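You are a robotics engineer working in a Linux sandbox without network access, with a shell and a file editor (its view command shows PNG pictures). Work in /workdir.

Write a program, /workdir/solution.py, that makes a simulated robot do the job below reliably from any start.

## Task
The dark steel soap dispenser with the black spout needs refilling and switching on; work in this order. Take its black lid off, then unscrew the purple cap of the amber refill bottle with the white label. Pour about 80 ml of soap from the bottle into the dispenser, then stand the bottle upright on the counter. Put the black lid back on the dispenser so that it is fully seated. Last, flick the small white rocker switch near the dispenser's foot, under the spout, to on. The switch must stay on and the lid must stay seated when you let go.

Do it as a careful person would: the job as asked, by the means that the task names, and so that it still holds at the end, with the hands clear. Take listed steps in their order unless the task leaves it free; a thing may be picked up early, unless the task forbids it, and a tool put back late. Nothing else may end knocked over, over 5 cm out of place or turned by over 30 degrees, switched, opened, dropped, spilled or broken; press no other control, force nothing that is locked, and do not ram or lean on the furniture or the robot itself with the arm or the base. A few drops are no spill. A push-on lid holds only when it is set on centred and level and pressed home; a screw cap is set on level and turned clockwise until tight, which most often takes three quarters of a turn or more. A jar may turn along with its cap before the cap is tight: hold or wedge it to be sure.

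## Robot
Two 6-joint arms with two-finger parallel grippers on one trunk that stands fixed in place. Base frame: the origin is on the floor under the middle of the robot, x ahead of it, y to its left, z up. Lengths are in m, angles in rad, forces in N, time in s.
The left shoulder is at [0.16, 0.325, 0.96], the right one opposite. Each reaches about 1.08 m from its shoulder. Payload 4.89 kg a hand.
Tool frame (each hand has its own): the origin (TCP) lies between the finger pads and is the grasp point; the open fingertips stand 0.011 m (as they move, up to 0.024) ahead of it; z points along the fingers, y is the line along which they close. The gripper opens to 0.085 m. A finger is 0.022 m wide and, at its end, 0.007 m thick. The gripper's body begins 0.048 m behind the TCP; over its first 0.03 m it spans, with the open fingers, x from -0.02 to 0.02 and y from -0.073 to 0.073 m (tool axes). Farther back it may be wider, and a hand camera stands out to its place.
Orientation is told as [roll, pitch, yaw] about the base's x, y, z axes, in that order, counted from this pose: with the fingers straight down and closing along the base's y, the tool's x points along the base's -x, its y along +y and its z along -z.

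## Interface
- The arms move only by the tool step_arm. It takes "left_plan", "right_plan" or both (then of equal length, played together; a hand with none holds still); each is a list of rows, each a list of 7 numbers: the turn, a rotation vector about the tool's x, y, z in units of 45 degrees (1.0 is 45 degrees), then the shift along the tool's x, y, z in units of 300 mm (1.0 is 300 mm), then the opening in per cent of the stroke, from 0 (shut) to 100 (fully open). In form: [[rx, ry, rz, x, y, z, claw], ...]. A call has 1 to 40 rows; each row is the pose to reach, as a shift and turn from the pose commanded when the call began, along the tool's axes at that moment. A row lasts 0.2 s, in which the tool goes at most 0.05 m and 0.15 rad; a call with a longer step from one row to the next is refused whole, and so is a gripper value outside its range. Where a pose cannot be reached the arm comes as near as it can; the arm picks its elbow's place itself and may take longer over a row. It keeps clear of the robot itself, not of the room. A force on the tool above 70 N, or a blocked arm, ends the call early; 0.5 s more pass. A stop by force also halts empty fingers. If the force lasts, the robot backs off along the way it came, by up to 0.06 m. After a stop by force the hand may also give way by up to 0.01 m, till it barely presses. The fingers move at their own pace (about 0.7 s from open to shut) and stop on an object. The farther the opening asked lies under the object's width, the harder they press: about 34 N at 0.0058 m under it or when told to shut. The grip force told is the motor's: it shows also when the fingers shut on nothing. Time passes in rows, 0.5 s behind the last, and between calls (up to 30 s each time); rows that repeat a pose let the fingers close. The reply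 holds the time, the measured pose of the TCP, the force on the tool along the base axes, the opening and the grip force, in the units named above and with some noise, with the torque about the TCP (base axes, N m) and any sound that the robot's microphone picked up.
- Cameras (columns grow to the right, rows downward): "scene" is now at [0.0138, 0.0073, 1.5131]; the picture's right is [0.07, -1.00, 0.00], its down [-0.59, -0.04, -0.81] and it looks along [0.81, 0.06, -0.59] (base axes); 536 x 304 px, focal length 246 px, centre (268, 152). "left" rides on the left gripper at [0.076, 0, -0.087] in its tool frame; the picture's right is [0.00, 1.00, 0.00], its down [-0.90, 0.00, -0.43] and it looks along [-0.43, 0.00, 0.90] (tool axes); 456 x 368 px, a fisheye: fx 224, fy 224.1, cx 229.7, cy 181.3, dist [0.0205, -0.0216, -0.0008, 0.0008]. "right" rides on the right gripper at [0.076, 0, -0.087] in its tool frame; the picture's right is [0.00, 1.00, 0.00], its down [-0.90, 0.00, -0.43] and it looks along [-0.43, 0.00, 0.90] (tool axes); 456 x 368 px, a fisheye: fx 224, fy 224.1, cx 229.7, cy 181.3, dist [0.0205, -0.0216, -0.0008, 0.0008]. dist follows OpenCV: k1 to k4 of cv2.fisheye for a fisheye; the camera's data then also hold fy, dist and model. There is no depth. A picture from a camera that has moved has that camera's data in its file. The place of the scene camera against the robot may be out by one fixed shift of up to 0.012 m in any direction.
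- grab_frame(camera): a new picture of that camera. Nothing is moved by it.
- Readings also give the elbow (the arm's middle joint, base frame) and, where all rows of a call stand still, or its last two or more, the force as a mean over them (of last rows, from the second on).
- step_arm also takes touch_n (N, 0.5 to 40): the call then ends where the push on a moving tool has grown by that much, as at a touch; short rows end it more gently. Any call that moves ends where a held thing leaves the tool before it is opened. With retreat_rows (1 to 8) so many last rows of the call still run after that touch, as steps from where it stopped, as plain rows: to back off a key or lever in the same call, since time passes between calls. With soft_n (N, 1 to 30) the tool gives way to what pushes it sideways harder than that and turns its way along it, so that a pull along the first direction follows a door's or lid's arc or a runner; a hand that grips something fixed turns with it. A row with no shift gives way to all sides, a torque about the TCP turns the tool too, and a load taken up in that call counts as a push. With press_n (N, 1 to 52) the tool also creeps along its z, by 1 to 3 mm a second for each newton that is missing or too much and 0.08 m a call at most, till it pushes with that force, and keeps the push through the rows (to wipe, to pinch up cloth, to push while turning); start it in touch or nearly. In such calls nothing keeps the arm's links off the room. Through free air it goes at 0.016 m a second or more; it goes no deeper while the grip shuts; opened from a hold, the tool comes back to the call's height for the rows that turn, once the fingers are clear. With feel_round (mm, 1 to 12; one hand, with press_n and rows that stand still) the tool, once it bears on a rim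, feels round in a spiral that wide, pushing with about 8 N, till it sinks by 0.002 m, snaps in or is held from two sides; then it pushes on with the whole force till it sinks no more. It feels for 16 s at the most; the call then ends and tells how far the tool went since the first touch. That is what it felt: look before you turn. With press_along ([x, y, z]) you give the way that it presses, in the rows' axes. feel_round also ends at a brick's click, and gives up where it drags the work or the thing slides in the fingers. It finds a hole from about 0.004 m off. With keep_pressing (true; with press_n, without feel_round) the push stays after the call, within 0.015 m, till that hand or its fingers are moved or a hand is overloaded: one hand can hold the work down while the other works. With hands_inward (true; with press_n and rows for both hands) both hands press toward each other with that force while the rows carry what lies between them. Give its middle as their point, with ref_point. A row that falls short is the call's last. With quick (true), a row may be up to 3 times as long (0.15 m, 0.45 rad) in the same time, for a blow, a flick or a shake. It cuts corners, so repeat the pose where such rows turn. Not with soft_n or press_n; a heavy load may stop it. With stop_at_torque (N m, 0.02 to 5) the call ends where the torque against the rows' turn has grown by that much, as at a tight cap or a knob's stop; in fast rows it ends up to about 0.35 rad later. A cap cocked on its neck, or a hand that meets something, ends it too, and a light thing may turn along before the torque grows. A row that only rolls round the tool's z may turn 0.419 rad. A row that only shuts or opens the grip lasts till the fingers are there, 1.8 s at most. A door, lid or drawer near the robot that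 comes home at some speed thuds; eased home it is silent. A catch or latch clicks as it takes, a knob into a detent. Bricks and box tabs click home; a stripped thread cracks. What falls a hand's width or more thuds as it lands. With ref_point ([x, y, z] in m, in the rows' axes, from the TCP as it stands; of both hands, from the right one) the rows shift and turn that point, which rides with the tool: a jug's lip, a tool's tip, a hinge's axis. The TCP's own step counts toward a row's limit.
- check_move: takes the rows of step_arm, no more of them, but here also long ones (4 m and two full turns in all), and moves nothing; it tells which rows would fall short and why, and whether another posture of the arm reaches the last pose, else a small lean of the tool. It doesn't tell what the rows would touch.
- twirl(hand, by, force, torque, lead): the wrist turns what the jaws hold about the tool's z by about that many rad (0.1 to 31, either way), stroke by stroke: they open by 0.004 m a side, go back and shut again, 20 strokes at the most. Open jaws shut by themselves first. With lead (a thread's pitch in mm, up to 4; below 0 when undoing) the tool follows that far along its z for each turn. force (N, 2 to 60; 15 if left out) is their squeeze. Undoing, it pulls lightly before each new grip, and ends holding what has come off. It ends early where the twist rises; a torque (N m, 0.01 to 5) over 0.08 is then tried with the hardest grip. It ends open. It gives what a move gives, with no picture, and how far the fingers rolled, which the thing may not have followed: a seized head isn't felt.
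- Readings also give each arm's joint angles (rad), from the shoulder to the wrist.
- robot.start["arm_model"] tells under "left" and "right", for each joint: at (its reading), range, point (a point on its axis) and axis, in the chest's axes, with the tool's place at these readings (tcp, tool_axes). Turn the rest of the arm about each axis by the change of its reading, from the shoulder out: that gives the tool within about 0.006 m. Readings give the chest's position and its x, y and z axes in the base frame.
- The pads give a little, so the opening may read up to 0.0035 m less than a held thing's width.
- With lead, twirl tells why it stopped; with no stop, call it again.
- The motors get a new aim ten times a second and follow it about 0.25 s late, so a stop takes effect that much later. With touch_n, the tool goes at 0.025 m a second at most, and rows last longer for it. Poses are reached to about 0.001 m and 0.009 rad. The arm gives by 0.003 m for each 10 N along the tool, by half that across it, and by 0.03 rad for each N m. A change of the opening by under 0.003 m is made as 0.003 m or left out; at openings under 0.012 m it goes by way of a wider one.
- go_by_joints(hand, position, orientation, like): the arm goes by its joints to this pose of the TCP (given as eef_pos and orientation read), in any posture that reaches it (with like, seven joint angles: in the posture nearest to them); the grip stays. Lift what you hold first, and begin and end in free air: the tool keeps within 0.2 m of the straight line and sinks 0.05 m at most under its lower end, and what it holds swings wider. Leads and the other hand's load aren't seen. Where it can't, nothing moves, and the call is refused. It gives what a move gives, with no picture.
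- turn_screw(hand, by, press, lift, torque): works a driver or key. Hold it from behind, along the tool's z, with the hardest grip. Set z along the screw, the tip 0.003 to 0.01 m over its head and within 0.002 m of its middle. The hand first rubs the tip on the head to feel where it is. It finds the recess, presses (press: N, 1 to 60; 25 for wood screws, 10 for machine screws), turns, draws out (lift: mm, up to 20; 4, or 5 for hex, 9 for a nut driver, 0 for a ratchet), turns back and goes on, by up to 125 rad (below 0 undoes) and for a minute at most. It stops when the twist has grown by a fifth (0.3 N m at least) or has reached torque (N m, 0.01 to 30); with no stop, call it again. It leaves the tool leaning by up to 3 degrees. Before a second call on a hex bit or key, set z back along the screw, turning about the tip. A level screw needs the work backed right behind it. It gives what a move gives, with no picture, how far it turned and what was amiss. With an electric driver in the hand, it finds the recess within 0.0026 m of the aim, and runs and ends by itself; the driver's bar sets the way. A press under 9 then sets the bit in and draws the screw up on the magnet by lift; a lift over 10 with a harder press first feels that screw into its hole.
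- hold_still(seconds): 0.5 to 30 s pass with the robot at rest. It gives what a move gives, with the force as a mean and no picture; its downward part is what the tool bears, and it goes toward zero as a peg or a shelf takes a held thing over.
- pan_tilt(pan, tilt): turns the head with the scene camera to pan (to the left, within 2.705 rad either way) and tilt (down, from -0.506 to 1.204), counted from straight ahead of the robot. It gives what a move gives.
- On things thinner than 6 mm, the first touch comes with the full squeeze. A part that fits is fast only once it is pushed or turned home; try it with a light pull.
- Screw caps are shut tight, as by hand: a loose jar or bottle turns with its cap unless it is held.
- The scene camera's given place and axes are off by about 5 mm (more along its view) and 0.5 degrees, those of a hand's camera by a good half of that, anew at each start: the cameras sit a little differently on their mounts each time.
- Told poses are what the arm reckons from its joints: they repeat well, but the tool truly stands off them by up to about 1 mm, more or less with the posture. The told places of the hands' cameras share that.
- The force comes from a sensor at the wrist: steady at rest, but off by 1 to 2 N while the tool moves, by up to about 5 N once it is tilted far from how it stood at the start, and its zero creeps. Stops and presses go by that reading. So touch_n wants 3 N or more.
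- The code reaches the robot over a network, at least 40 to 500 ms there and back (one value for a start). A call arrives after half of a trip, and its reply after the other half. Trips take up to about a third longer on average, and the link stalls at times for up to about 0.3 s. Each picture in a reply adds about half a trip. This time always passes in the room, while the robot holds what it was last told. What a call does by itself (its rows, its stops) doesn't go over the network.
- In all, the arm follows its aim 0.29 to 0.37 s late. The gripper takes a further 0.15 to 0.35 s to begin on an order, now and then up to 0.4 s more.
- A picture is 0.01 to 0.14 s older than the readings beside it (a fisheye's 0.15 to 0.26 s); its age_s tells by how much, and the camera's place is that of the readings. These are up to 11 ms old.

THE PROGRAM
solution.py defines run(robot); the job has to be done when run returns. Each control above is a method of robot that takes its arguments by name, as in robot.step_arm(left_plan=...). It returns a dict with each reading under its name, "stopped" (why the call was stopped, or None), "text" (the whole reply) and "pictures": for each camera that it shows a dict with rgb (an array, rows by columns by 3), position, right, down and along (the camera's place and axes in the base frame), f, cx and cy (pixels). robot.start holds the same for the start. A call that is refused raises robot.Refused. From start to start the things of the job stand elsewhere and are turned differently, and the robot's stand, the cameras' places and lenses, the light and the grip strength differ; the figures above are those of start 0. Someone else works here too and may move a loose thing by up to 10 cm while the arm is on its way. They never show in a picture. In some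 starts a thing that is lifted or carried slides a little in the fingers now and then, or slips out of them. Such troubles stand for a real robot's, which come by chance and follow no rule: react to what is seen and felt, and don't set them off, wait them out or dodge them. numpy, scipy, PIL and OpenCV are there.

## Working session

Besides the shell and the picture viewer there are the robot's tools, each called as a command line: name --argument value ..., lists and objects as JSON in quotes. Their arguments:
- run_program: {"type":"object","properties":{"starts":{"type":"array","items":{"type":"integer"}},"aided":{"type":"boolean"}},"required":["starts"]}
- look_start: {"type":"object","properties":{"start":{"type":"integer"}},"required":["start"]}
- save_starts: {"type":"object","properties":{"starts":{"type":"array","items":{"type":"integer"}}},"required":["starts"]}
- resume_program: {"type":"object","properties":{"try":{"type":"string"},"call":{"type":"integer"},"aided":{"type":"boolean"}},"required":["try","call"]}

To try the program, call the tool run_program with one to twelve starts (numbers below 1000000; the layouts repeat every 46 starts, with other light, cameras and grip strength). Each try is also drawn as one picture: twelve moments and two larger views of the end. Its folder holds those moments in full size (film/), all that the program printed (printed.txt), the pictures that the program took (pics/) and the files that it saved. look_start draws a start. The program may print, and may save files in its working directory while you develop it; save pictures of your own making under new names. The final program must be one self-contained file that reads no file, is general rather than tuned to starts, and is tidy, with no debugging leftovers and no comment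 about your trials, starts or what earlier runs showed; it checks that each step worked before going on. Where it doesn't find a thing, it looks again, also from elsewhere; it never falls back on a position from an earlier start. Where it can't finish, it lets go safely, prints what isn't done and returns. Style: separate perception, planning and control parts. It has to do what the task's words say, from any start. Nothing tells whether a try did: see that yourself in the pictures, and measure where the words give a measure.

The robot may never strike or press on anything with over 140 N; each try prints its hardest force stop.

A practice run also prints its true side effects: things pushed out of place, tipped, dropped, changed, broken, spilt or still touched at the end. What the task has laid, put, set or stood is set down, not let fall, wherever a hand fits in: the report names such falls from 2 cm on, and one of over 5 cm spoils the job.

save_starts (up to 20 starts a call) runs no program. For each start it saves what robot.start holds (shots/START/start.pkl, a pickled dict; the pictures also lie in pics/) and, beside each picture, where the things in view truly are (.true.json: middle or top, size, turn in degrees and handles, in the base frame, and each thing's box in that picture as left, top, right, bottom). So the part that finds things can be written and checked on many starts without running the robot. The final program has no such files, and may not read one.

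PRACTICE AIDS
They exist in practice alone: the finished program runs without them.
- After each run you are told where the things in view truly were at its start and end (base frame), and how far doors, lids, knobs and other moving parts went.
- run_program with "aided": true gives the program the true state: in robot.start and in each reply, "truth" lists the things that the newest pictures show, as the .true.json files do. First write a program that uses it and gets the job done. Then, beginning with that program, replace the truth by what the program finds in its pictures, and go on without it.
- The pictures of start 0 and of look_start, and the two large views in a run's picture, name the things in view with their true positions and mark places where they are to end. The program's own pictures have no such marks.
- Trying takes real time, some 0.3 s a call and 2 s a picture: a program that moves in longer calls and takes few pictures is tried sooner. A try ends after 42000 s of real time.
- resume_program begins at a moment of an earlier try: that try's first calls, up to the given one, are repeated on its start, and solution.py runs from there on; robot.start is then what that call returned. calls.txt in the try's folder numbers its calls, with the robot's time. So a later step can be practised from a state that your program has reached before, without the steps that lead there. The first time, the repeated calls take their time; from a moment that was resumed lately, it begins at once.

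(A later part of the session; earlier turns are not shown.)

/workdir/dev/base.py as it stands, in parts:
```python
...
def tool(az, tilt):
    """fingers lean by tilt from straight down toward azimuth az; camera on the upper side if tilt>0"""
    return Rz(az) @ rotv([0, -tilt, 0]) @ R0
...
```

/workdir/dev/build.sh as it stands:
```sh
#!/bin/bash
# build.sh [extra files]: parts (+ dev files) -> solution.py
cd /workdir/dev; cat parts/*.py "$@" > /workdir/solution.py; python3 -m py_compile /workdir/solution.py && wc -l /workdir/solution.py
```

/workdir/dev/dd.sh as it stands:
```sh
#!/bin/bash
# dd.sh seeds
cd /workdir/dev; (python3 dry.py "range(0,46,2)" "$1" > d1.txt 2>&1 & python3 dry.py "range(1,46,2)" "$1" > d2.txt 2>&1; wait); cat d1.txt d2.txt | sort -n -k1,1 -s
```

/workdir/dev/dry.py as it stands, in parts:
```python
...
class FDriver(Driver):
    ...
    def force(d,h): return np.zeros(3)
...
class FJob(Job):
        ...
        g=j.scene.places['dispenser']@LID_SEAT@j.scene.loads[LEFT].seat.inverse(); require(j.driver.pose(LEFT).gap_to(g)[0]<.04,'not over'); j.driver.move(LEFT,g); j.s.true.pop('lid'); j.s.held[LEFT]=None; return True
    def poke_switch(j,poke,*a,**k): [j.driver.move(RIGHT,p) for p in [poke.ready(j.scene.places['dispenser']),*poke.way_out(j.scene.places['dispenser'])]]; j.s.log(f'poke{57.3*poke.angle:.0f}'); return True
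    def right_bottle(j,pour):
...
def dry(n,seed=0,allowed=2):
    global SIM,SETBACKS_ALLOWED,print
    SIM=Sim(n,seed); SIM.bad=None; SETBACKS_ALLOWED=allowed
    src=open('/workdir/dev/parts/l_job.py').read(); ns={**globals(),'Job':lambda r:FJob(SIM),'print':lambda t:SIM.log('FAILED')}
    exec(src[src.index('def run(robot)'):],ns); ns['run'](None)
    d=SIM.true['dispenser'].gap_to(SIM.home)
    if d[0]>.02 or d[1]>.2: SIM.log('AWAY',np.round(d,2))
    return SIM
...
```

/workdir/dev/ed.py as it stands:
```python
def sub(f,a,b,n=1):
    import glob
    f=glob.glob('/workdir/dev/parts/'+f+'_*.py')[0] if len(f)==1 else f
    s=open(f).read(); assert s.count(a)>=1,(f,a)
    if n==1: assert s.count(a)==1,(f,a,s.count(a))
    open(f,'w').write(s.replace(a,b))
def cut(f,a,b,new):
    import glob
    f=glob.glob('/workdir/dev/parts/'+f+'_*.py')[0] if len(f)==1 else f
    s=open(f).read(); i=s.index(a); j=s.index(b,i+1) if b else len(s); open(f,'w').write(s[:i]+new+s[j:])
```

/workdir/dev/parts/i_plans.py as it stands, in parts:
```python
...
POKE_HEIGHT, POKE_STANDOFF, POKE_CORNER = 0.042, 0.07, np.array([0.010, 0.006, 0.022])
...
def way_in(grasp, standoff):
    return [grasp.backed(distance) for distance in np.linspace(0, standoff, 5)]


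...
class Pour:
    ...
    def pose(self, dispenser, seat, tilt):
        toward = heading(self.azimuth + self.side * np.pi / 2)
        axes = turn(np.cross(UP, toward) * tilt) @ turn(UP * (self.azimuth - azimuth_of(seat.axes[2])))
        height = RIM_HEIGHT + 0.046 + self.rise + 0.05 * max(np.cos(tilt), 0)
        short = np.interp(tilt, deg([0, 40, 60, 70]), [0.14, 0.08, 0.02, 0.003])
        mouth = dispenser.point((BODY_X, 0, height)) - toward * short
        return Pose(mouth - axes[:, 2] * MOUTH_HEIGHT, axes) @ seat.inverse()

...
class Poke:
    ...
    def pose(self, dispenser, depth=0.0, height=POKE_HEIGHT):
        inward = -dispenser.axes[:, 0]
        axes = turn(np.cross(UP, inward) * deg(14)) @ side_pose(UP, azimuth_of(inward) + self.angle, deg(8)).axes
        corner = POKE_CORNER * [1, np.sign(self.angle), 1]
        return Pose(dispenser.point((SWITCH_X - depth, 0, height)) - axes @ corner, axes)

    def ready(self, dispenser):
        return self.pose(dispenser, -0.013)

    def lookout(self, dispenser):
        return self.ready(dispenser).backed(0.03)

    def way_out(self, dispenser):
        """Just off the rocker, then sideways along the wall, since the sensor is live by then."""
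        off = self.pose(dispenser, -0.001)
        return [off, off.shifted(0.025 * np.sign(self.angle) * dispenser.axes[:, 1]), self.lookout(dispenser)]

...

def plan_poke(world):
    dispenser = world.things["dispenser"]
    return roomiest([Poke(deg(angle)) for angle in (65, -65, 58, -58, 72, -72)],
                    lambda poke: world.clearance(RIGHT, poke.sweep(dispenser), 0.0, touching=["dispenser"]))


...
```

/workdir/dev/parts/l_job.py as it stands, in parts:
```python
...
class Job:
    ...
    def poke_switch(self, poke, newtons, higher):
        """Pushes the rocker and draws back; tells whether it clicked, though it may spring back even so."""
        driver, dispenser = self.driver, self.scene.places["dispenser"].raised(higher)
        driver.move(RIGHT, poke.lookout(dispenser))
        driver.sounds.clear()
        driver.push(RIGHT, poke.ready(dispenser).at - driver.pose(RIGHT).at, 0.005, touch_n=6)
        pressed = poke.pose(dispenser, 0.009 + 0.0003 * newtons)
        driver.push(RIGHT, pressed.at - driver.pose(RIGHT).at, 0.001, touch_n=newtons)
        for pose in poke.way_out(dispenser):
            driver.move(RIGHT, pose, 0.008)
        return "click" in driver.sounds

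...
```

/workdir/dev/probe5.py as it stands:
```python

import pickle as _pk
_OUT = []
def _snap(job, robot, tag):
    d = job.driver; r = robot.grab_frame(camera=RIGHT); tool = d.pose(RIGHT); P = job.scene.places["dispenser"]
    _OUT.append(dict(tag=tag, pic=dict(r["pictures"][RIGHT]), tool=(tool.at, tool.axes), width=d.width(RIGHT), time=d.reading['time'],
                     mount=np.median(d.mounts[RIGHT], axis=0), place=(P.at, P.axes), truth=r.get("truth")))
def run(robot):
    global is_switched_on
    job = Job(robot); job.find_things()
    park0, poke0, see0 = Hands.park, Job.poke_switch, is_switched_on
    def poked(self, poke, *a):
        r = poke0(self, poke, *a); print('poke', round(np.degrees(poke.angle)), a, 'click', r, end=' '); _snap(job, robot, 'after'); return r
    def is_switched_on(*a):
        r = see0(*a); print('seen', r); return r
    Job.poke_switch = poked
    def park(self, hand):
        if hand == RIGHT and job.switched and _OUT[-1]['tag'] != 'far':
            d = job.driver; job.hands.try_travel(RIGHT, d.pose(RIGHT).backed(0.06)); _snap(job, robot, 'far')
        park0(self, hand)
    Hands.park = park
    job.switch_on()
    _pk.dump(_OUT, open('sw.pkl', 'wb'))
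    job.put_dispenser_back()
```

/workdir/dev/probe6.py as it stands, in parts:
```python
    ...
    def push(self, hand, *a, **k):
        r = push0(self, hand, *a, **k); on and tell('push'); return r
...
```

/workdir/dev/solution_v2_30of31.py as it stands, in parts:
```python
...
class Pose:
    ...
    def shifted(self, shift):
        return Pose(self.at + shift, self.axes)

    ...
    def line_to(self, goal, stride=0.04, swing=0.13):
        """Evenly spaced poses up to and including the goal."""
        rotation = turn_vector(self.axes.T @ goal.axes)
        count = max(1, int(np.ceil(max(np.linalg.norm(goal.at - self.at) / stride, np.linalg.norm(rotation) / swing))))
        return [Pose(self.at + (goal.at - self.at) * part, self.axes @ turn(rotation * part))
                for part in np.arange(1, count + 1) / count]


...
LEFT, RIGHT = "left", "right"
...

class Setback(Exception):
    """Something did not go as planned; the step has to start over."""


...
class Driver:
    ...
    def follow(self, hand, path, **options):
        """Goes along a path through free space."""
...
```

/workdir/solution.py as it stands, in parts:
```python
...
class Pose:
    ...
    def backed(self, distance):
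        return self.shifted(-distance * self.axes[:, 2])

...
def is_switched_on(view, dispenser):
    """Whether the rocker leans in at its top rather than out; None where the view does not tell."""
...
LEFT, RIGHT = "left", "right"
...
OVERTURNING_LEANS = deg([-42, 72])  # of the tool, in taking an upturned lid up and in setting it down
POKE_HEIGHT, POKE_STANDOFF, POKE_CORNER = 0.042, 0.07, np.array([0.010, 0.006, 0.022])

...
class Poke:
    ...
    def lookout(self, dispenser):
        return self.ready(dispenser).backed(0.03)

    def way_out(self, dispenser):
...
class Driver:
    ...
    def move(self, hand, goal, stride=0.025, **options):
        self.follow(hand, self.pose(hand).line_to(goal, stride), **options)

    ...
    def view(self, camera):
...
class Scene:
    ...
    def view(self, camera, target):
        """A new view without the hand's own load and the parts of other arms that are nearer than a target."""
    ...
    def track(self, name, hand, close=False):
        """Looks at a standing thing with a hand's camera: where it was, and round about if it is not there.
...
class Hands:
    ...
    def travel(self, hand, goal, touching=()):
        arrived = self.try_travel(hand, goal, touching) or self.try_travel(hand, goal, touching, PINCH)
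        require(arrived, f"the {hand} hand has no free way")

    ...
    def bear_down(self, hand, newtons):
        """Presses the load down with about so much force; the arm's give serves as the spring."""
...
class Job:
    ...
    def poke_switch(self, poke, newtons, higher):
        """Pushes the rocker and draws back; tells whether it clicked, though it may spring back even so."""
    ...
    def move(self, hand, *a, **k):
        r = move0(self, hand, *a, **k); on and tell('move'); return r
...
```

run_program --starts '[147,414017,460004,9]' --aided true

```text
start 147: the program ran to its end; ended at 103 s after 65 calls; force stops 0; side effects: none; picture: runs/055_start147/film.png
truly, at the start (base frame, m): sensor soap dispenser middle [0.814, 0.197, 0.961], turned -179.0 degrees; soap refill bottle middle [0.722, -0.293, 0.974], turned -33.0 degrees; counter top [1.03, -0.33, 0.875], turned -180.0 degrees; bottle cap middle [0.722, -0.293, 1.068], turned -33.0 degrees
truly, at the end (base frame, m): sensor soap dispenser middle [0.81, 0.198, 0.961], turned -176.0 degrees; soap refill bottle middle [0.722, -0.293, 0.974], turned -33.0 degrees; counter top [1.03, -0.33, 0.875], turned -180.0 degrees; bottle cap middle [0.722, -0.293, 1.068], turned -33.0 degrees; dispenser lid middle [0.812, 0.161, 1.032], turned -176.0 degrees; water jug middle [0.832, 0.478, 0.945], turned 20.0 degrees
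truly, parts that move: care chest top drawer slides from 0 (shut) to 360 (open) mm: 0 at the start, 0 to 0 on the way, 0 at the end; hair dryer switch slides from 0 (shut) to 22 (open) mm: 0 at the start, 0 to 0 on the way, 0 at the end; flosser dial turns from 0 (shut) to 160 (open) degrees: 0 at the start, 0 to 0 on the way, 0 at the end; care chest middle drawer slides from 0 (shut) to 360 (open) mm: 0 at the start, 0 to 0 on the way, 0 at the end; dispenser switch turns from -9 (shut) to 9 (open) degrees: -9 at the start, -9 to 9 on the way, 9 at the end; jet button slides from 0 (shut) to 3 (open) mm: -0 at the start, -0 to -0 on the way, -0 at the end
  move tcp true [85.9 44.3 42.6] believed [85.9 45.1 46.2] F [ 3.6 -4.8  0.7] -9.0
  push tcp true [74.4 18.3 35.6] believed [74.2 19.3 39.2] F [ 4.1 -4.6  1. ] -9.0
  push tcp true [59.7 19.5 36.5] believed [57.5 18.8 40.1] F [ 5.6 -2.7  2.2] 9.0
  move tcp true [64.6 18.5 34. ] believed [62.4 18.  37.6] F [ 3.  -4.8  1.9] 9.0
  move tcp true [65.1 44.2 35.9] believed [62.3 43.7 39.5] F [ 4.1 -5.7  0.7] 9.0
  move tcp true [88.5 44.6 42.2] believed [85.8 44.7 45.8] F [ 3.6 -4.8  1.3] 9.0
poke 65 (10, 0.0) click True

start 414017: the program ran to its end; ended at 98 s after 62 calls; force stops 0; side effects: none; picture: runs/055_start414017/film.png
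truly, at the start (base frame, m): sensor soap dispenser middle [0.75, 0.16, 0.961], turned -80.0 degrees; soap refill bottle middle [0.793, -0.378, 0.974], turned 159.0 degrees; counter top [1.03, -0.38, 0.875], turned 180.0 degrees
truly, at the end (base frame, m): sensor soap dispenser middle [0.755, 0.161, 0.961], turned -80.0 degrees; soap refill bottle middle [0.793, -0.378, 0.974], turned 159.0 degrees; counter top [1.03, -0.38, 0.875], turned 180.0 degrees; bottle cap middle [0.793, -0.378, 1.068], turned 159.0 degrees; dispenser lid middle [0.792, 0.168, 1.032], turned -80.0 degrees; water jug middle [0.832, 0.428, 0.945], turned 20.0 degrees
truly, parts that move: care chest top drawer slides from 0 (shut) to 360 (open) mm: 0 at the start, 0 to 0 on the way, 0 at the end; care chest middle drawer slides from 0 (shut) to 360 (open) mm: 0 at the start, 0 to 0 on the way, 0 at the end; dispenser switch turns from -9 (shut) to 9 (open) degrees: -9 at the start, -9 to 9 on the way, 9 at the end; jet button slides from 0 (shut) to 3 (open) mm: -0 at the start, -0 to -0 on the way, -0 at the end; flosser dial turns from 0 (shut) to 160 (open) degrees: 0 at the start, 0 to 0 on the way, 0 at the end; hair dryer switch slides from 0 (shut) to 22 (open) mm: 0 at the start, 0 to 0 on the way, 0 at the end
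  move tcp true [91.3 42.  47. ] believed [90.7 41.9 47.5] F [ 1.5  3.6 -0.2] -9.0
  push tcp true [77.4 16.7 39.1] believed [76.5 16.7 39.6] F [1.2 3.5 0. ] -9.0
  push tcp true [64.6 16.5 38.8] believed [63.7 16.7 39.3] F [3.6 3.8 0.2] -8.8
  move tcp true [64.8 15.7 39.5] believed [63.9 15.8 40. ] F [1.6 3.4 0.2] -8.8
  move tcp true [65.3 41.5 38.5] believed [64.6 41.6 39. ] F [ 1.2  3.  -0.2] -8.9
  move tcp true [91.2 41.6 47.8] believed [90.5 41.5 48.3] F [ 0.6  3.4 -0.3] -9.0
poke 58 (10, 0.0) click True
  move tcp true [93.3 42.5 46.3] believed [91.4 41.6 46.8] F [ 0.9  3.5 -0.2] -9.0
  push tcp true [78.6 16.5 39.6] believed [76.8 16.7 40.1] F [ 1.1  3.5 -0.2] -9.0
  push tcp true [60.9 17.8 40.8] believed [55.7 16.7 41.3] F [3.6 3.2 2.4] 9.0
  move tcp true [68.7 17.9 38.4] believed [63.5 16.8 38.9] F [ 0.7  3.3 -0.3] 9.0
  move tcp true [69.7 42.1 39. ] believed [64.7 41.  39.5] F [ 1.3  2.8 -0.1] 9.0
  move tcp true [96.  43.  46.9] believed [90.9 41.7 47.4] F [ 1.1  3.8 -0.7] 9.0
poke 58 (20, 0.0) click True

start 460004: the program ran to its end; ended at 87 s after 51 calls; force stops 0; side effects: none; picture: runs/055_start460004/film.png
truly, at the start (base frame, m): sensor soap dispenser middle [0.828, 0.075, 0.961], turned -116.0 degrees; soap refill bottle middle [0.74, -0.281, 0.974], turned 176.0 degrees; counter top [0.98, -0.38, 0.875], turned -180.0 degrees
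truly, at the end (base frame, m): sensor soap dispenser middle [0.829, 0.075, 0.961], turned -116.0 degrees; soap refill bottle middle [0.74, -0.281, 0.974], turned 176.0 degrees; counter top [0.98, -0.38, 0.875], turned -180.0 degrees; bottle cap middle [0.74, -0.281, 1.068], turned 176.0 degrees; water jug middle [0.782, 0.428, 0.945], turned 20.0 degrees; dispenser lid middle [0.863, 0.059, 1.032], turned -116.0 degrees; silver ring middle [0.916, -0.428, 0.882], turned 180.0 degrees
truly, parts that move: care chest top drawer slides from 0 (shut) to 360 (open) mm: 0 at the start, 0 to 0 on the way, 0 at the end; roller set lid turns from 0 (shut) to 100 (open) degrees: -0 at the start, -0 to -0 on the way, -0 at the end; jet button slides from 0 (shut) to 3 (open) mm: -0 at the start, -0 to -0 on the way, -0 at the end; roller switch turns from -9 (shut) to 9 (open) degrees: -9 at the start, -9 to -9 on the way, -9 at the end; care chest middle drawer slides from 0 (shut) to 360 (open) mm: 0 at the start, 0 to 0 on the way, 0 at the end; dispenser switch turns from -9 (shut) to 9 (open) degrees: -9 at the start, -9 to 9 on the way, 9 at the end
  move tcp true [89.9 42.5 45.9] believed [89.9 41.7 46.7] F [ 3.  -0.9 -0.7] -9.0
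  push tcp true [76.8 17.7 38.4] believed [76.7 16.9 39.2] F [ 3.2 -1.2  0.3] -9.0
  push tcp true [61.  17.9 39.8] believed [60.  16.8 40.6] F [ 4.1 -1.3  0.9] 9.0
  move tcp true [65.  17.3 37.8] believed [64.  16.1 38.6] F [ 2.2 -0.9 -0.7] 9.0
  move tcp true [65.2 42.7 39.3] believed [64.2 41.5 40.1] F [ 2.8 -1.1 -1. ] 9.0
  move tcp true [91.4 42.8 46.1] believed [90.5 41.5 46.9] F [ 1.9 -1.5 -1.2] 9.0
poke 58 (10, 0.0) click True

start 9: the program ran to its end; ended at 103 s after 58 calls; force stops 0; side effects: none; picture: runs/055_start9/film.png
truly, at the start (base frame, m): sensor soap dispenser middle [0.814, 0.197, 0.961], turned -179.0 degrees; soap refill bottle middle [0.722, -0.293, 0.974], turned -33.0 degrees; counter top [1.03, -0.33, 0.875], turned -180.0 degrees; bottle cap middle [0.722, -0.293, 1.068], turned -33.0 degrees
truly, at the end (base frame, m): sensor soap dispenser middle [0.814, 0.198, 0.961], turned -179.0 degrees; soap refill bottle middle [0.722, -0.293, 0.974], turned -33.0 degrees; counter top [1.03, -0.33, 0.875], turned -180.0 degrees; bottle cap middle [0.722, -0.293, 1.068], turned -33.0 degrees; dispenser lid middle [0.815, 0.161, 1.032], turned -179.0 degrees; water jug middle [0.832, 0.478, 0.945], turned 20.0 degrees
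truly, parts that move: care chest top drawer slides from 0 (shut) to 360 (open) mm: 0 at the start, 0 to 0 on the way, 0 at the end; hair dryer switch slides from 0 (shut) to 22 (open) mm: 0 at the start, 0 to 0 on the way, 0 at the end; care chest middle drawer slides from 0 (shut) to 360 (open) mm: 0 at the start, 0 to 0 on the way, 0 at the end; flosser dial turns from 0 (shut) to 160 (open) degrees: 0 at the start, 0 to 0 on the way, 0 at the end; dispenser switch turns from -9 (shut) to 9 (open) degrees: -9 at the start, -9 to 9 on the way, 9 at the end; jet button slides from 0 (shut) to 3 (open) mm: -0 at the start, -0 to -0 on the way, -0 at the end
  move tcp true [85.9 45.3 46.2] believed [85.8 44.5 46.2] F [-2.3 -2.  -1.9] -9.0
  push tcp true [74.2 19.6 39.2] believed [74.2 18.8 39.2] F [-1.7 -1.8 -2. ] -9.0
  push tcp true [59.5 19.8 40. ] believed [57.5 19.  40. ] F [ 0.3 -1.9  0.6] 9.0
  move tcp true [64.4 18.4 38. ] believed [62.4 17.6 38. ] F [-2.6 -1.9 -1.7] 9.0
  move tcp true [63.8 44.  39.4] believed [61.9 43.2 39.4] F [-1.8 -2.6 -2. ] 9.0
  move tcp true [88.  46.9 46.1] believed [86.1 46.  46.1] F [-2.8 -2.4 -1.9] 9.0
poke 65 (10, 0.0) click True
```

```bash
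cd /workdir/dev; cat > z2.py <<'E'
exec(open('ed.py').read())
cut('i','    def way_out(self, dispenser):','def plan_poke(world):','''    def way_out(self, dispenser, tool):
        """From the rocker sideways along the wall, since the sensor is live by then."""
        return [tool, tool.shifted(0.025 * np.sign(self.angle) * dispenser.axes[:, 1]), self.lookout(dispenser)]

    def sweep(self, dispenser):
        return way_in(self.ready(dispenser), POKE_STANDOFF) + self.way_out(dispenser, self.pose(dispenser))


''')
cut('l','        pressed = poke.pose(dispenser, 0.009','        return "click" in driver.sounds','''        unloaded, pressed = driver.force(RIGHT), poke.pose(dispenser, 0.009 + GIVE * newtons)
        driver.push(RIGHT, pressed.at - driver.pose(RIGHT).at, 0.001, touch_n=newtons)
        outward = dispenser.axes[:, 0]
        eased = driver.pose(RIGHT).shifted(outward * (0.001 + GIVE * max((driver.force(RIGHT) - unloaded) @ outward, 0)))
        driver.follow(RIGHT, poke.way_out(dispenser, eased))
''')
E
python3 z2.py; grep -n "0.0003" parts/*.py
```

```text
parts/c_things.py:46:NECK = Solid.drum([0.0134], (0.181, MOUTH_HEIGHT), 0.0003)
parts/k_scene.py:291:            self.driver.push(hand, -UP * np.clip(missing * 0.0003, -0.012, 0.005))
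```

```bash
cd /workdir/dev; cat > z3.py <<'E'
exec(open('ed.py').read())
sub('i','''        return [tool, tool.shifted(0.025 * np.sign(self.angle) * dispenser.axes[:, 1]), self.lookout(dispenser)]
''','''        aside = tool.shifted(0.025 * np.sign(self.angle) * dispenser.axes[:, 1])
        return [tool, *tool.line_to(aside, 0.01), *aside.line_to(self.lookout(dispenser), 0.015)]
''')
sub('k','missing * 0.0003','missing * GIVE')
sub('j','''class Setback(Exception):''','''GIVE = 0.0003  # metres that an arm yields for each newton


class Setback(Exception):''')
sub('l','''        outward = dispenser.axes[:, 0]
        eased = driver.pose(RIGHT).shifted(outward * (0.001 + GIVE * max((driver.force(RIGHT) - unloaded) @ outward, 0)))
        driver.follow(RIGHT, poke.way_out(dispenser, eased))
''','''        pressing = max((driver.force(RIGHT) - unloaded) @ dispenser.axes[:, 0], 0.0)
        eased = driver.pose(RIGHT).shifted((0.001 + GIVE * pressing) * dispenser.axes[:, 0])
        driver.follow(RIGHT, poke.way_out(dispenser, eased))
''')
s=open('/workdir/dev/dry.py').read()
s=s.replace("*poke.way_out(j.scene.places['dispenser'])]","*poke.way_out(j.scene.places['dispenser'],poke.pose(j.scene.places['dispenser']))]")
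open('/workdir/dev/dry.py','w').write(s)
E
python3 z3.py; ./build.sh probe5.py; grep -n "def poke_switch" -B27 -A16 parts/l_job.py
```

```text
2310 /workdir/solution.py
348-    def switch_on(self):
349-        """flick the switch on"""
350-        scene, hands, driver = self.scene, self.hands, self.driver
351-        if self.switched:
352-            return
353-        hands.grasp(LEFT, "dispenser", lambda world: (plan_switching(world) or [None])[0])
354-        plan = at_a_pinch(plan_switching, scene.world, [driver.pose(LEFT)])
355-        _, place, poke = require(plan, "the switch is out of reach")
356-        if max(place.gap_to(scene.places["dispenser"])) > 0.001:
357-            self.carry_dispenser(place)
358-        driver.grip(RIGHT, 0.0)
359-        hands.bear_down(LEFT, 12)
360-        for look in (lambda dispenser: poke.ready(dispenser).backed(POKE_STANDOFF), poke.lookout):
361-            hands.travel(RIGHT, look(scene.places["dispenser"]))
362-            scene.track("dispenser", RIGHT, close=True)
363-        for hold, push, higher in ((12, 10, 0.0), (28, 20, 0.0), (28, 20, 0.003), (45, 36, 0.001)):
364-            hands.bear_down(LEFT, hold)
365-            clicked = self.poke_switch(poke, push, higher)
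366-            shown = is_switched_on(driver.view(RIGHT), scene.places["dispenser"])
367-            self.switched = scene.sensor_live = clicked if shown is None else shown
368-            if self.switched:
369-                break
370-        driver.move(RIGHT, poke.ready(scene.places["dispenser"]).backed(POKE_STANDOFF))
371-        hands.bear_down(LEFT, 3)
372-        require(self.switched, "the switch does not stay on")
373-        hands.park(RIGHT)
374-
375:    def poke_switch(self, poke, newtons, higher):
376-        """Pushes the rocker and draws back; tells whether it clicked, though it may spring back even so."""
377-        driver, dispenser = self.driver, self.scene.places["dispenser"].raised(higher)
378-        driver.move(RIGHT, poke.lookout(dispenser))
379-        driver.sounds.clear()
380-        driver.push(RIGHT, poke.ready(dispenser).at - driver.pose(RIGHT).at, 0.005, touch_n=6)
381-        unloaded, pressed = driver.force(RIGHT), poke.pose(dispenser, 0.009 + GIVE * newtons)
382-        driver.push(RIGHT, pressed.at - driver.pose(RIGHT).at, 0.001, touch_n=newtons)
383-        pressing = max((driver.force(RIGHT) - unloaded) @ dispenser.axes[:, 0], 0.0)
384-        eased = driver.pose(RIGHT).shifted((0.001 + GIVE * pressing) * dispenser.axes[:, 0])
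385-        driver.follow(RIGHT, poke.way_out(dispenser, eased))
386-        return "click" in driver.sounds
387-
388-    def put_dispenser_back(self):
389-        """leave the dispenser where it stood, with the hands clear"""
390-        scene, hands = self.scene, self.hands
391-        home = self.dispenser_home()
```

run_program --starts '[147,414017,460004,9,92000,24,25,26,27,28]' --aided true

```text
start 147: the program ran to its end; ended at 104 s after 59 calls; force stops 0; side effects: none; picture: runs/056_start147/film.png
truly, at the start (base frame, m): sensor soap dispenser middle [0.814, 0.197, 0.961], turned -179.0 degrees; soap refill bottle middle [0.722, -0.293, 0.974], turned -33.0 degrees; counter top [1.03, -0.33, 0.875], turned -180.0 degrees; bottle cap middle [0.722, -0.293, 1.068], turned -33.0 degrees
truly, at the end (base frame, m): sensor soap dispenser middle [0.813, 0.197, 0.961], turned -178.0 degrees; soap refill bottle middle [0.722, -0.293, 0.974], turned -33.0 degrees; counter top [1.03, -0.33, 0.875], turned -180.0 degrees; bottle cap middle [0.722, -0.293, 1.068], turned -33.0 degrees; dispenser lid middle [0.814, 0.16, 1.032], turned -178.0 degrees; water jug middle [0.832, 0.478, 0.945], turned 20.0 degrees
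truly, parts that move: care chest top drawer slides from 0 (shut) to 360 (open) mm: 0 at the start, 0 to 0 on the way, 0 at the end; hair dryer switch slides from 0 (shut) to 22 (open) mm: 0 at the start, 0 to 0 on the way, 0 at the end; flosser dial turns from 0 (shut) to 160 (open) degrees: 0 at the start, 0 to 0 on the way, 0 at the end; care chest middle drawer slides from 0 (shut) to 360 (open) mm: 0 at the start, 0 to 0 on the way, 0 at the end; dispenser switch turns from -9 (shut) to 9 (open) degrees: -9 at the start, -9 to 9 on the way, 9 at the end; jet button slides from 0 (shut) to 3 (open) mm: -0 at the start, -0 to -0 on the way, -0 at the end
poke 65 (10, 0.0) click True seen True

start 414017: the program ran to its end; ended at 96 s after 51 calls; force stops 0; side effects: none; picture: runs/056_start414017/film.png
truly, at the start (base frame, m): sensor soap dispenser middle [0.75, 0.16, 0.961], turned -80.0 degrees; soap refill bottle middle [0.793, -0.378, 0.974], turned 159.0 degrees; counter top [1.03, -0.38, 0.875], turned 180.0 degrees
truly, at the end (base frame, m): sensor soap dispenser middle [0.757, 0.161, 0.961], turned -80.0 degrees; soap refill bottle middle [0.793, -0.378, 0.974], turned 159.0 degrees; counter top [1.03, -0.38, 0.875], turned 180.0 degrees; bottle cap middle [0.793, -0.378, 1.068], turned 159.0 degrees; dispenser lid middle [0.794, 0.167, 1.032], turned -80.0 degrees; water jug middle [0.832, 0.428, 0.945], turned 20.0 degrees
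truly, parts that move: care chest top drawer slides from 0 (shut) to 360 (open) mm: 0 at the start, 0 to 0 on the way, 0 at the end; care chest middle drawer slides from 0 (shut) to 360 (open) mm: 0 at the start, 0 to 0 on the way, 0 at the end; dispenser switch turns from -9 (shut) to 9 (open) degrees: -9 at the start, -9 to 9 on the way, 9 at the end; jet button slides from 0 (shut) to 3 (open) mm: -0 at the start, -0 to -0 on the way, -0 at the end; flosser dial turns from 0 (shut) to 160 (open) degrees: 0 at the start, 0 to 0 on the way, 0 at the end; hair dryer switch slides from 0 (shut) to 22 (open) mm: 0 at the start, 0 to 0 on the way, 0 at the end
poke 58 (10, 0.0) click True seen False
poke 58 (20, 0.0) click True seen True

start 460004: the program ran to its end; ended at 86 s after 46 calls; force stops 0; side effects: none; picture: runs/056_start460004/film.png
truly, at the start (base frame, m): sensor soap dispenser middle [0.828, 0.075, 0.961], turned -116.0 degrees; soap refill bottle middle [0.74, -0.281, 0.974], turned 176.0 degrees; counter top [0.98, -0.38, 0.875], turned -180.0 degrees
truly, at the end (base frame, m): sensor soap dispenser middle [0.829, 0.074, 0.961], turned -117.0 degrees; soap refill bottle middle [0.74, -0.281, 0.974], turned 176.0 degrees; counter top [0.98, -0.38, 0.875], turned -180.0 degrees; bottle cap middle [0.74, -0.281, 1.068], turned 176.0 degrees; water jug middle [0.782, 0.428, 0.945], turned 20.0 degrees; dispenser lid middle [0.863, 0.057, 1.032], turned -117.0 degrees
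truly, parts that move: care chest top drawer slides from 0 (shut) to 360 (open) mm: 0 at the start, 0 to 0 on the way, 0 at the end; roller set lid turns from 0 (shut) to 100 (open) degrees: -0 at the start, -0 to -0 on the way, -0 at the end; jet button slides from 0 (shut) to 3 (open) mm: -0 at the start, -0 to -0 on the way, -0 at the end; roller switch turns from -9 (shut) to 9 (open) degrees: -9 at the start, -9 to -9 on the way, -9 at the end; care chest middle drawer slides from 0 (shut) to 360 (open) mm: 0 at the start, 0 to 0 on the way, 0 at the end; dispenser switch turns from -9 (shut) to 9 (open) degrees: -9 at the start, -9 to 9 on the way, 9 at the end
poke 58 (10, 0.0) click True seen True

start 9: the program ran to its end; ended at 126 s after 66 calls; force stops 0; side effects: none; picture: runs/056_start9/film.png
truly, at the start (base frame, m): sensor soap dispenser middle [0.814, 0.197, 0.961], turned -179.0 degrees; soap refill bottle middle [0.722, -0.293, 0.974], turned -33.0 degrees; counter top [1.03, -0.33, 0.875], turned -180.0 degrees; bottle cap middle [0.722, -0.293, 1.068], turned -33.0 degrees
truly, at the end (base frame, m): sensor soap dispenser middle [0.813, 0.198, 0.961], turned -179.0 degrees; soap refill bottle middle [0.722, -0.293, 0.974], turned -33.0 degrees; counter top [1.03, -0.33, 0.875], turned -180.0 degrees; bottle cap middle [0.722, -0.293, 1.068], turned -33.0 degrees; dispenser lid middle [0.814, 0.16, 1.032], turned -179.0 degrees; water jug middle [0.832, 0.478, 0.945], turned 20.0 degrees
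truly, parts that move: care chest top drawer slides from 0 (shut) to 360 (open) mm: 0 at the start, 0 to 0 on the way, 0 at the end; hair dryer switch slides from 0 (shut) to 22 (open) mm: 0 at the start, 0 to 0 on the way, 0 at the end; flosser dial turns from 0 (shut) to 160 (open) degrees: 0 at the start, 0 to 0 on the way, 0 at the end; care chest middle drawer slides from 0 (shut) to 360 (open) mm: 0 at the start, 0 to 0 on the way, 0 at the end; dispenser switch turns from -9 (shut) to 9 (open) degrees: -9 at the start, -9 to 9 on the way, 9 at the end; jet button slides from 0 (shut) to 3 (open) mm: -0 at the start, -0 to -0 on the way, -0 at the end
poke 65 (10, 0.0) click False seen False
poke 65 (20, 0.0) click True seen True

start 92000: the program ran to its end; ended at 89 s after 53 calls; force stops 0; side effects: none; picture: runs/056_start92000/film.png
truly, at the start (base frame, m): sensor soap dispenser middle [0.819, 0.034, 0.961], turned 40.0 degrees; soap refill bottle middle [0.745, -0.325, 0.974], turned 112.0 degrees; counter top [1.03, -0.33, 0.875], turned -180.0 degrees; bottle cap middle [0.745, -0.325, 1.068], turned 112.0 degrees
truly, at the end (base frame, m): sensor soap dispenser middle [0.818, 0.03, 0.961], turned 39.0 degrees; soap refill bottle middle [0.745, -0.325, 0.974], turned 112.0 degrees; counter top [1.03, -0.33, 0.875], turned -180.0 degrees; bottle cap middle [0.745, -0.325, 1.068], turned 112.0 degrees; dispenser lid middle [0.795, 0.059, 1.032], turned 39.0 degrees; water jug middle [0.832, 0.478, 0.945], turned 20.0 degrees
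truly, parts that move: care chest top drawer slides from 0 (shut) to 360 (open) mm: 0 at the start, 0 to 0 on the way, 0 at the end; roller switch turns from -9 (shut) to 9 (open) degrees: -9 at the start, -9 to -9 on the way, -9 at the end; hair dryer switch slides from 0 (shut) to 22 (open) mm: 0 at the start, 0 to 0 on the way, 0 at the end; roller set lid turns from 0 (shut) to 100 (open) degrees: -0 at the start, -0 to -0 on the way, -0 at the end; care chest middle drawer slides from 0 (shut) to 360 (open) mm: 0 at the start, 0 to 0 on the way, 0 at the end; makeup chest top drawer slides from 0 (shut) to 360 (open) mm: 0 at the start, 0 to 0 on the way, 0 at the end; dispenser switch turns from -9 (shut) to 9 (open) degrees: -9 at the start, -9 to 9 on the way, 9 at the end
poke -65 (10, 0.0) click True seen True

start 24: the program ran to its end; ended at 107 s after 55 calls; force stops 0; side effects: none; picture: runs/056_start24/film.png
truly, at the start (base frame, m): sensor soap dispenser middle [0.846, 0.196, 0.961], turned -34.0 degrees; soap refill bottle middle [0.838, -0.293, 0.974], turned -23.0 degrees; counter top [1.03, -0.33, 0.875], turned 180.0 degrees
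truly, at the end (base frame, m): sensor soap dispenser middle [0.846, 0.196, 0.961], turned -34.0 degrees; soap refill bottle middle [0.838, -0.293, 0.974], turned -23.0 degrees; counter top [1.03, -0.33, 0.875], turned 180.0 degrees; bottle cap middle [0.838, -0.293, 1.068], turned -23.0 degrees; dispenser lid middle [0.867, 0.227, 1.032], turned -34.0 degrees; water jug middle [0.832, 0.478, 0.945], turned 20.0 degrees
truly, parts that move: care chest top drawer slides from 0 (shut) to 360 (open) mm: 0 at the start, 0 to 0 on the way, 0 at the end; flosser dial turns from 0 (shut) to 160 (open) degrees: 0 at the start, 0 to 0 on the way, 0 at the end; hair dryer switch slides from 0 (shut) to 22 (open) mm: 0 at the start, 0 to 0 on the way, 0 at the end; care chest middle drawer slides from 0 (shut) to 360 (open) mm: 0 at the start, 0 to 0 on the way, 0 at the end; dispenser switch turns from -9 (shut) to 9 (open) degrees: -9 at the start, -9 to 9 on the way, 9 at the end
poke -58 (10, 0.0) click True seen True

start 25: the program ran to its end; ended at 95 s after 53 calls; force stops 0; side effects: none; picture: runs/056_start25/film.png
truly, at the start (base frame, m): sensor soap dispenser middle [0.962, 0.262, 0.961], turned 40.0 degrees; soap refill bottle middle [0.928, -0.247, 0.974], turned 153.0 degrees; counter top [1.08, -0.33, 0.875], turned -180.0 degrees
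truly, at the end (base frame, m): sensor soap dispenser middle [0.959, 0.262, 0.961], turned 40.0 degrees; soap refill bottle middle [0.928, -0.247, 0.974], turned 153.0 degrees; counter top [1.08, -0.33, 0.875], turned -180.0 degrees; dispenser lid middle [0.935, 0.291, 1.032], turned 40.0 degrees; bottle cap middle [0.928, -0.247, 1.068], turned 153.0 degrees; water jug middle [0.882, 0.478, 0.945], turned 20.0 degrees
truly, parts that move: care chest top drawer slides from 0 (shut) to 360 (open) mm: 0 at the start, 0 to 0 on the way, 0 at the end; jet button slides from 0 (shut) to 3 (open) mm: -0 at the start, -0 to -0 on the way, -0 at the end; flosser dial turns from 0 (shut) to 160 (open) degrees: 0 at the start, 0 to 0 on the way, 0 at the end; hair dryer switch slides from 0 (shut) to 22 (open) mm: 0 at the start, 0 to 0 on the way, 0 at the end; care chest middle drawer slides from 0 (shut) to 360 (open) mm: 0 at the start, 0 to 0 on the way, 0 at the end; dispenser switch turns from -9 (shut) to 9 (open) degrees: -9 at the start, -9 to 9 on the way, 9 at the end
poke -65 (10, 0.0) click True seen True

start 26: the program ran to its end; ended at 100 s after 53 calls; force stops 0; side effects: none; picture: runs/056_start26/film.png
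truly, at the start (base frame, m): sensor soap dispenser middle [0.834, 0.085, 0.961], turned 156.0 degrees; soap refill bottle middle [0.894, -0.357, 0.974], turned 76.0 degrees; counter top [1.08, -0.38, 0.875], turned -180.0 degrees
truly, at the end (base frame, m): sensor soap dispenser middle [0.837, 0.083, 0.961], turned 153.0 degrees; soap refill bottle middle [0.894, -0.357, 0.974], turned 76.0 degrees; counter top [1.08, -0.38, 0.875], turned -180.0 degrees; bottle cap middle [0.894, -0.357, 1.068], turned 76.0 degrees; dispenser lid middle [0.82, 0.049, 1.032], turned 153.0 degrees; water jug middle [0.882, 0.428, 0.945], turned 20.0 degrees
truly, parts that move: care chest top drawer slides from 0 (shut) to 360 (open) mm: 0 at the start, 0 to 0 on the way, 0 at the end; care chest middle drawer slides from 0 (shut) to 360 (open) mm: 0 at the start, 0 to 0 on the way, 0 at the end; roller switch turns from -9 (shut) to 9 (open) degrees: -9 at the start, -9 to -9 on the way, -9 at the end; hair dryer switch slides from 0 (shut) to 22 (open) mm: 0 at the start, 0 to 0 on the way, 0 at the end; makeup chest top drawer slides from 0 (shut) to 360 (open) mm: 0 at the start, 0 to 0 on the way, 0 at the end; dispenser switch turns from -9 (shut) to 9 (open) degrees: -9 at the start, -9 to 9 on the way, 9 at the end
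poke -65 (10, 0.0) click True seen True

start 27: the program ran to its end; ended at 100 s after 55 calls; force stops 0; side effects: none; picture: runs/056_start27/film.png
truly, at the start (base frame, m): sensor soap dispenser middle [0.722, 0.146, 0.961], turned 92.0 degrees; soap refill bottle middle [0.66, -0.249, 0.974], turned 112.0 degrees; counter top [0.98, -0.33, 0.875], turned -180.0 degrees; bottle cap middle [0.66, -0.249, 1.068], turned 112.0 degrees; dispenser lid middle [0.685, 0.145, 1.032], turned 92.0 degrees
truly, at the end (base frame, m): sensor soap dispenser middle [0.72, 0.143, 0.961], turned 92.0 degrees; soap refill bottle middle [0.66, -0.249, 0.974], turned 112.0 degrees; counter top [0.98, -0.33, 0.875], turned -180.0 degrees; bottle cap middle [0.66, -0.249, 1.068], turned 112.0 degrees; dispenser lid middle [0.683, 0.142, 1.032], turned 92.0 degrees; water jug middle [0.782, 0.478, 0.945], turned 20.0 degrees
truly, parts that move: care chest top drawer slides from 0 (shut) to 360 (open) mm: 0 at the start, 0 to 0 on the way, 0 at the end; care chest middle drawer slides from 0 (shut) to 360 (open) mm: 0 at the start, 0 to 0 on the way, 0 at the end; makeup chest top drawer slides from 0 (shut) to 360 (open) mm: 0 at the start, 0 to 0 on the way, 0 at the end; dispenser switch turns from -9 (shut) to 9 (open) degrees: -9 at the start, -9 to 9 on the way, 9 at the end; roller switch turns from -9 (shut) to 9 (open) degrees: -9 at the start, -9 to -9 on the way, -9 at the end
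poke -72 (10, 0.0) click True seen True

start 28: the program ran to its end; ended at 83 s after 44 calls; force stops 0; side effects: none; picture: runs/056_start28/film.png
truly, at the start (base frame, m): sensor soap dispenser middle [0.763, 0.111, 0.961], turned -121.0 degrees; soap refill bottle middle [0.752, -0.231, 0.974], turned 143.0 degrees; counter top [1.03, -0.33, 0.875], turned 180.0 degrees; bottle cap middle [0.752, -0.231, 1.068], turned 143.0 degrees
truly, at the end (base frame, m): sensor soap dispenser middle [0.764, 0.111, 0.961], turned -121.0 degrees; soap refill bottle middle [0.752, -0.231, 0.974], turned 143.0 degrees; counter top [1.03, -0.33, 0.875], turned 180.0 degrees; bottle cap middle [0.752, -0.231, 1.068], turned 143.0 degrees; dispenser lid middle [0.796, 0.092, 1.032], turned -121.0 degrees; water jug middle [0.832, 0.478, 0.945], turned 20.0 degrees
truly, parts that move: care chest top drawer slides from 0 (shut) to 360 (open) mm: 0 at the start, 0 to 0 on the way, 0 at the end; care chest middle drawer slides from 0 (shut) to 360 (open) mm: 0 at the start, 0 to 0 on the way, 0 at the end; dispenser switch turns from -9 (shut) to 9 (open) degrees: -9 at the start, -9 to 9 on the way, 9 at the end; roller switch turns from -9 (shut) to 9 (open) degrees: -9 at the start, -9 to -9 on the way, -9 at the end
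poke 65 (10, 0.0) click True seen True
```

```bash
cd /workdir/dev; cat > z4.py <<'E'
exec(open('ed.py').read())
cut('l','        for look in (lambda dispenser','        driver.move(RIGHT, poke.ready(scene.places["dispenser"]).backed(POKE_STANDOFF))','''        for back in (POKE_STANDOFF, POKE_LOOKOUT):
            hands.travel(RIGHT, poke.ready(scene.places["dispenser"]).backed(back))
            scene.track("dispenser", RIGHT, close=True)
        clicks = []
        for hold, push, higher in ((12, 10, 0.0), (28, 20, 0.0), (28, 20, 0.003), (45, 36, 0.001)):
            hands.bear_down(LEFT, hold)
            clicks.append(self.poke_switch(poke, push, higher))
            shown = is_switched_on(driver.view(RIGHT), scene.places["dispenser"])
            sounded = any(clicks) and len(clicks) > 1  # the gentlest push alone is no proof
            self.switched = scene.sensor_live = sounded if shown is None else shown
            if self.switched:
                break
''')
sub('l','"""Pushes the rocker and draws back; tells whether it clicked, though it may spring back even so."""','"""Pushes the rocker and draws back; tells whether it clicked, as it may also do in springing back."""')
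sub('i','.backed(0.03)\n','.backed(POKE_LOOKOUT)\n')
sub('i','POKE_HEIGHT, POKE_STANDOFF, POKE_CORNER = 0.042, 0.07, np.array([0.010, 0.006, 0.022])','POKE_HEIGHT, POKE_STANDOFF, POKE_LOOKOUT = 0.042, 0.07, 0.03\nPOKE_CORNER = np.array([0.010, 0.006, 0.022])  # in the tool\'s frame')
E
python3 z4.py; ./build.sh; awk 'length>120' /workdir/solution.py; diff -r parts_v2 parts; time (Q=300 ./dd.sh "[0,1]")
```

```text
2289 /workdir/solution.py
diff -r parts_v2/c_things.py parts/c_things.py
8a9
> ROCKER_PIVOT, ROCKER_TILT = np.array([0.0405, 0.0, SWITCH_Z]), deg(9)
24a26,31
> def rocker_shape(tilt):
>     corners = list(itertools.product((-0.001, 0.004), (-0.0065, 0.0065), (-0.010, 0.010)))
>     return Shape([Solid(Pose(ROCKER_PIVOT, turn([0, tilt, 0])).point(corners), 0.0, shade=-1)])
> 
> 
> ROCKER_OFF, ROCKER_ON = rocker_shape(ROCKER_TILT), rocker_shape(-ROCKER_TILT)
diff -r parts_v2/e_finding.py parts/e_finding.py
174a175,184
> def is_switched_on(view, dispenser):
>     """Whether the rocker leans in at its top rather than out; None where the view does not tell."""
>     facing = axes_along(dispenser.point(ROCKER_PIVOT) - view.eye, UP)
>     guesses = [dispenser] + [dispenser.shifted(facing @ shift) for shift in ring([0.005], 0.0, count=6)]
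>     spread = standing_spread(0.005, 0.005, FIXED)
>     off, on = (max(fit_outline(shape, [view], guess, spread, (5, 3, 2, 1.5)).score for guess in guesses)
>                for shape in (ROCKER_OFF, ROCKER_ON))
>     return on > off if max(on, off) > 0.45 and abs(on - off) > 0.07 else None
> 
> 
diff -r parts_v2/i_plans.py parts/i_plans.py
17c17,18
< POKE_HEIGHT, POKE_STANDOFF, POKE_CORNER = 0.042, 0.07, np.array([0.010, 0.006, 0.022])
---
> POKE_HEIGHT, POKE_STANDOFF, POKE_LOOKOUT = 0.042, 0.07, 0.03
> POKE_CORNER = np.array([0.010, 0.006, 0.022])  # in the tool's frame
315a317,324
>     def lookout(self, dispenser):
>         return self.ready(dispenser).backed(POKE_LOOKOUT)
> 
>     def way_out(self, dispenser, tool):
>         """From the rocker sideways along the wall, since the sensor is live by then."""
>         aside = tool.shifted(0.025 * np.sign(self.angle) * dispenser.axes[:, 1])
>         return [tool, *tool.line_to(aside, 0.01), *aside.line_to(self.lookout(dispenser), 0.015)]
> 
317c326
<         return way_in(self.ready(dispenser), POKE_STANDOFF) + [self.pose(dispenser)]
---
>         return way_in(self.ready(dispenser), POKE_STANDOFF) + self.way_out(dispenser, self.pose(dispenser))
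diff -r parts_v2/j_control.py parts/j_control.py
6a7,9
> GIVE = 0.0003  # metres that an arm yields for each newton
> 
> 
diff -r parts_v2/k_scene.py parts/k_scene.py
291c291
<             self.driver.push(hand, -UP * np.clip(missing * 0.0003, -0.012, 0.005))
---
>             self.driver.push(hand, -UP * np.clip(missing * GIVE, -0.012, 0.005))
diff -r parts_v2/l_job.py parts/l_job.py
360c360
<         for back in (POKE_STANDOFF, 0.03):
---
>         for back in (POKE_STANDOFF, POKE_LOOKOUT):
363c363
<         driver.move(RIGHT, poke.ready(scene.places["dispenser"]).backed(0.03))
---
>         clicks = []
366c366,370
<             if self.poke_switch(poke, push, higher):
---
>             clicks.append(self.poke_switch(poke, push, higher))
>             shown = is_switched_on(driver.view(RIGHT), scene.places["dispenser"])
>             sounded = any(clicks) and len(clicks) > 1  # the gentlest push alone is no proof
>             self.switched = scene.sensor_live = sounded if shown is None else shown
>             if self.switched:
370,371c374
<         require(self.switched, "the switch did not click")
<         scene.sensor_live = True
---
>         require(self.switched, "the switch does not stay on")
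374a378
>         """Pushes the rocker and draws back; tells whether it clicked, as it may also do in springing back."""
375a380
>         driver.move(RIGHT, poke.lookout(dispenser))
378c383
<         pressed = poke.pose(dispenser, 0.009 + 0.0003 * newtons)
---
>         unloaded, pressed = driver.force(RIGHT), poke.pose(dispenser, 0.009 + GIVE * newtons)
380,382c385,388
<         self.switched = "click" in driver.sounds
<         driver.move(RIGHT, poke.pose(dispenser, -0.018), 0.008)
<         return self.switched
---
>         pressing = max((driver.force(RIGHT) - unloaded) @ dispenser.axes[:, 0], 0.0)
>         eased = driver.pose(RIGHT).shifted((0.001 + GIVE * pressing) * dispenser.axes[:, 0])
>         driver.follow(RIGHT, poke.way_out(dispenser, eased))
>         return "click" in driver.sounds
real	3m5.385s
user	5m43.376s
sys	0m0.761s
```

```bash
cd /workdir/dev; ./build.sh; cp -r parts parts_v3; cp /workdir/solution.py solution_v3.py
```

```text
2289 /workdir/solution.py
```

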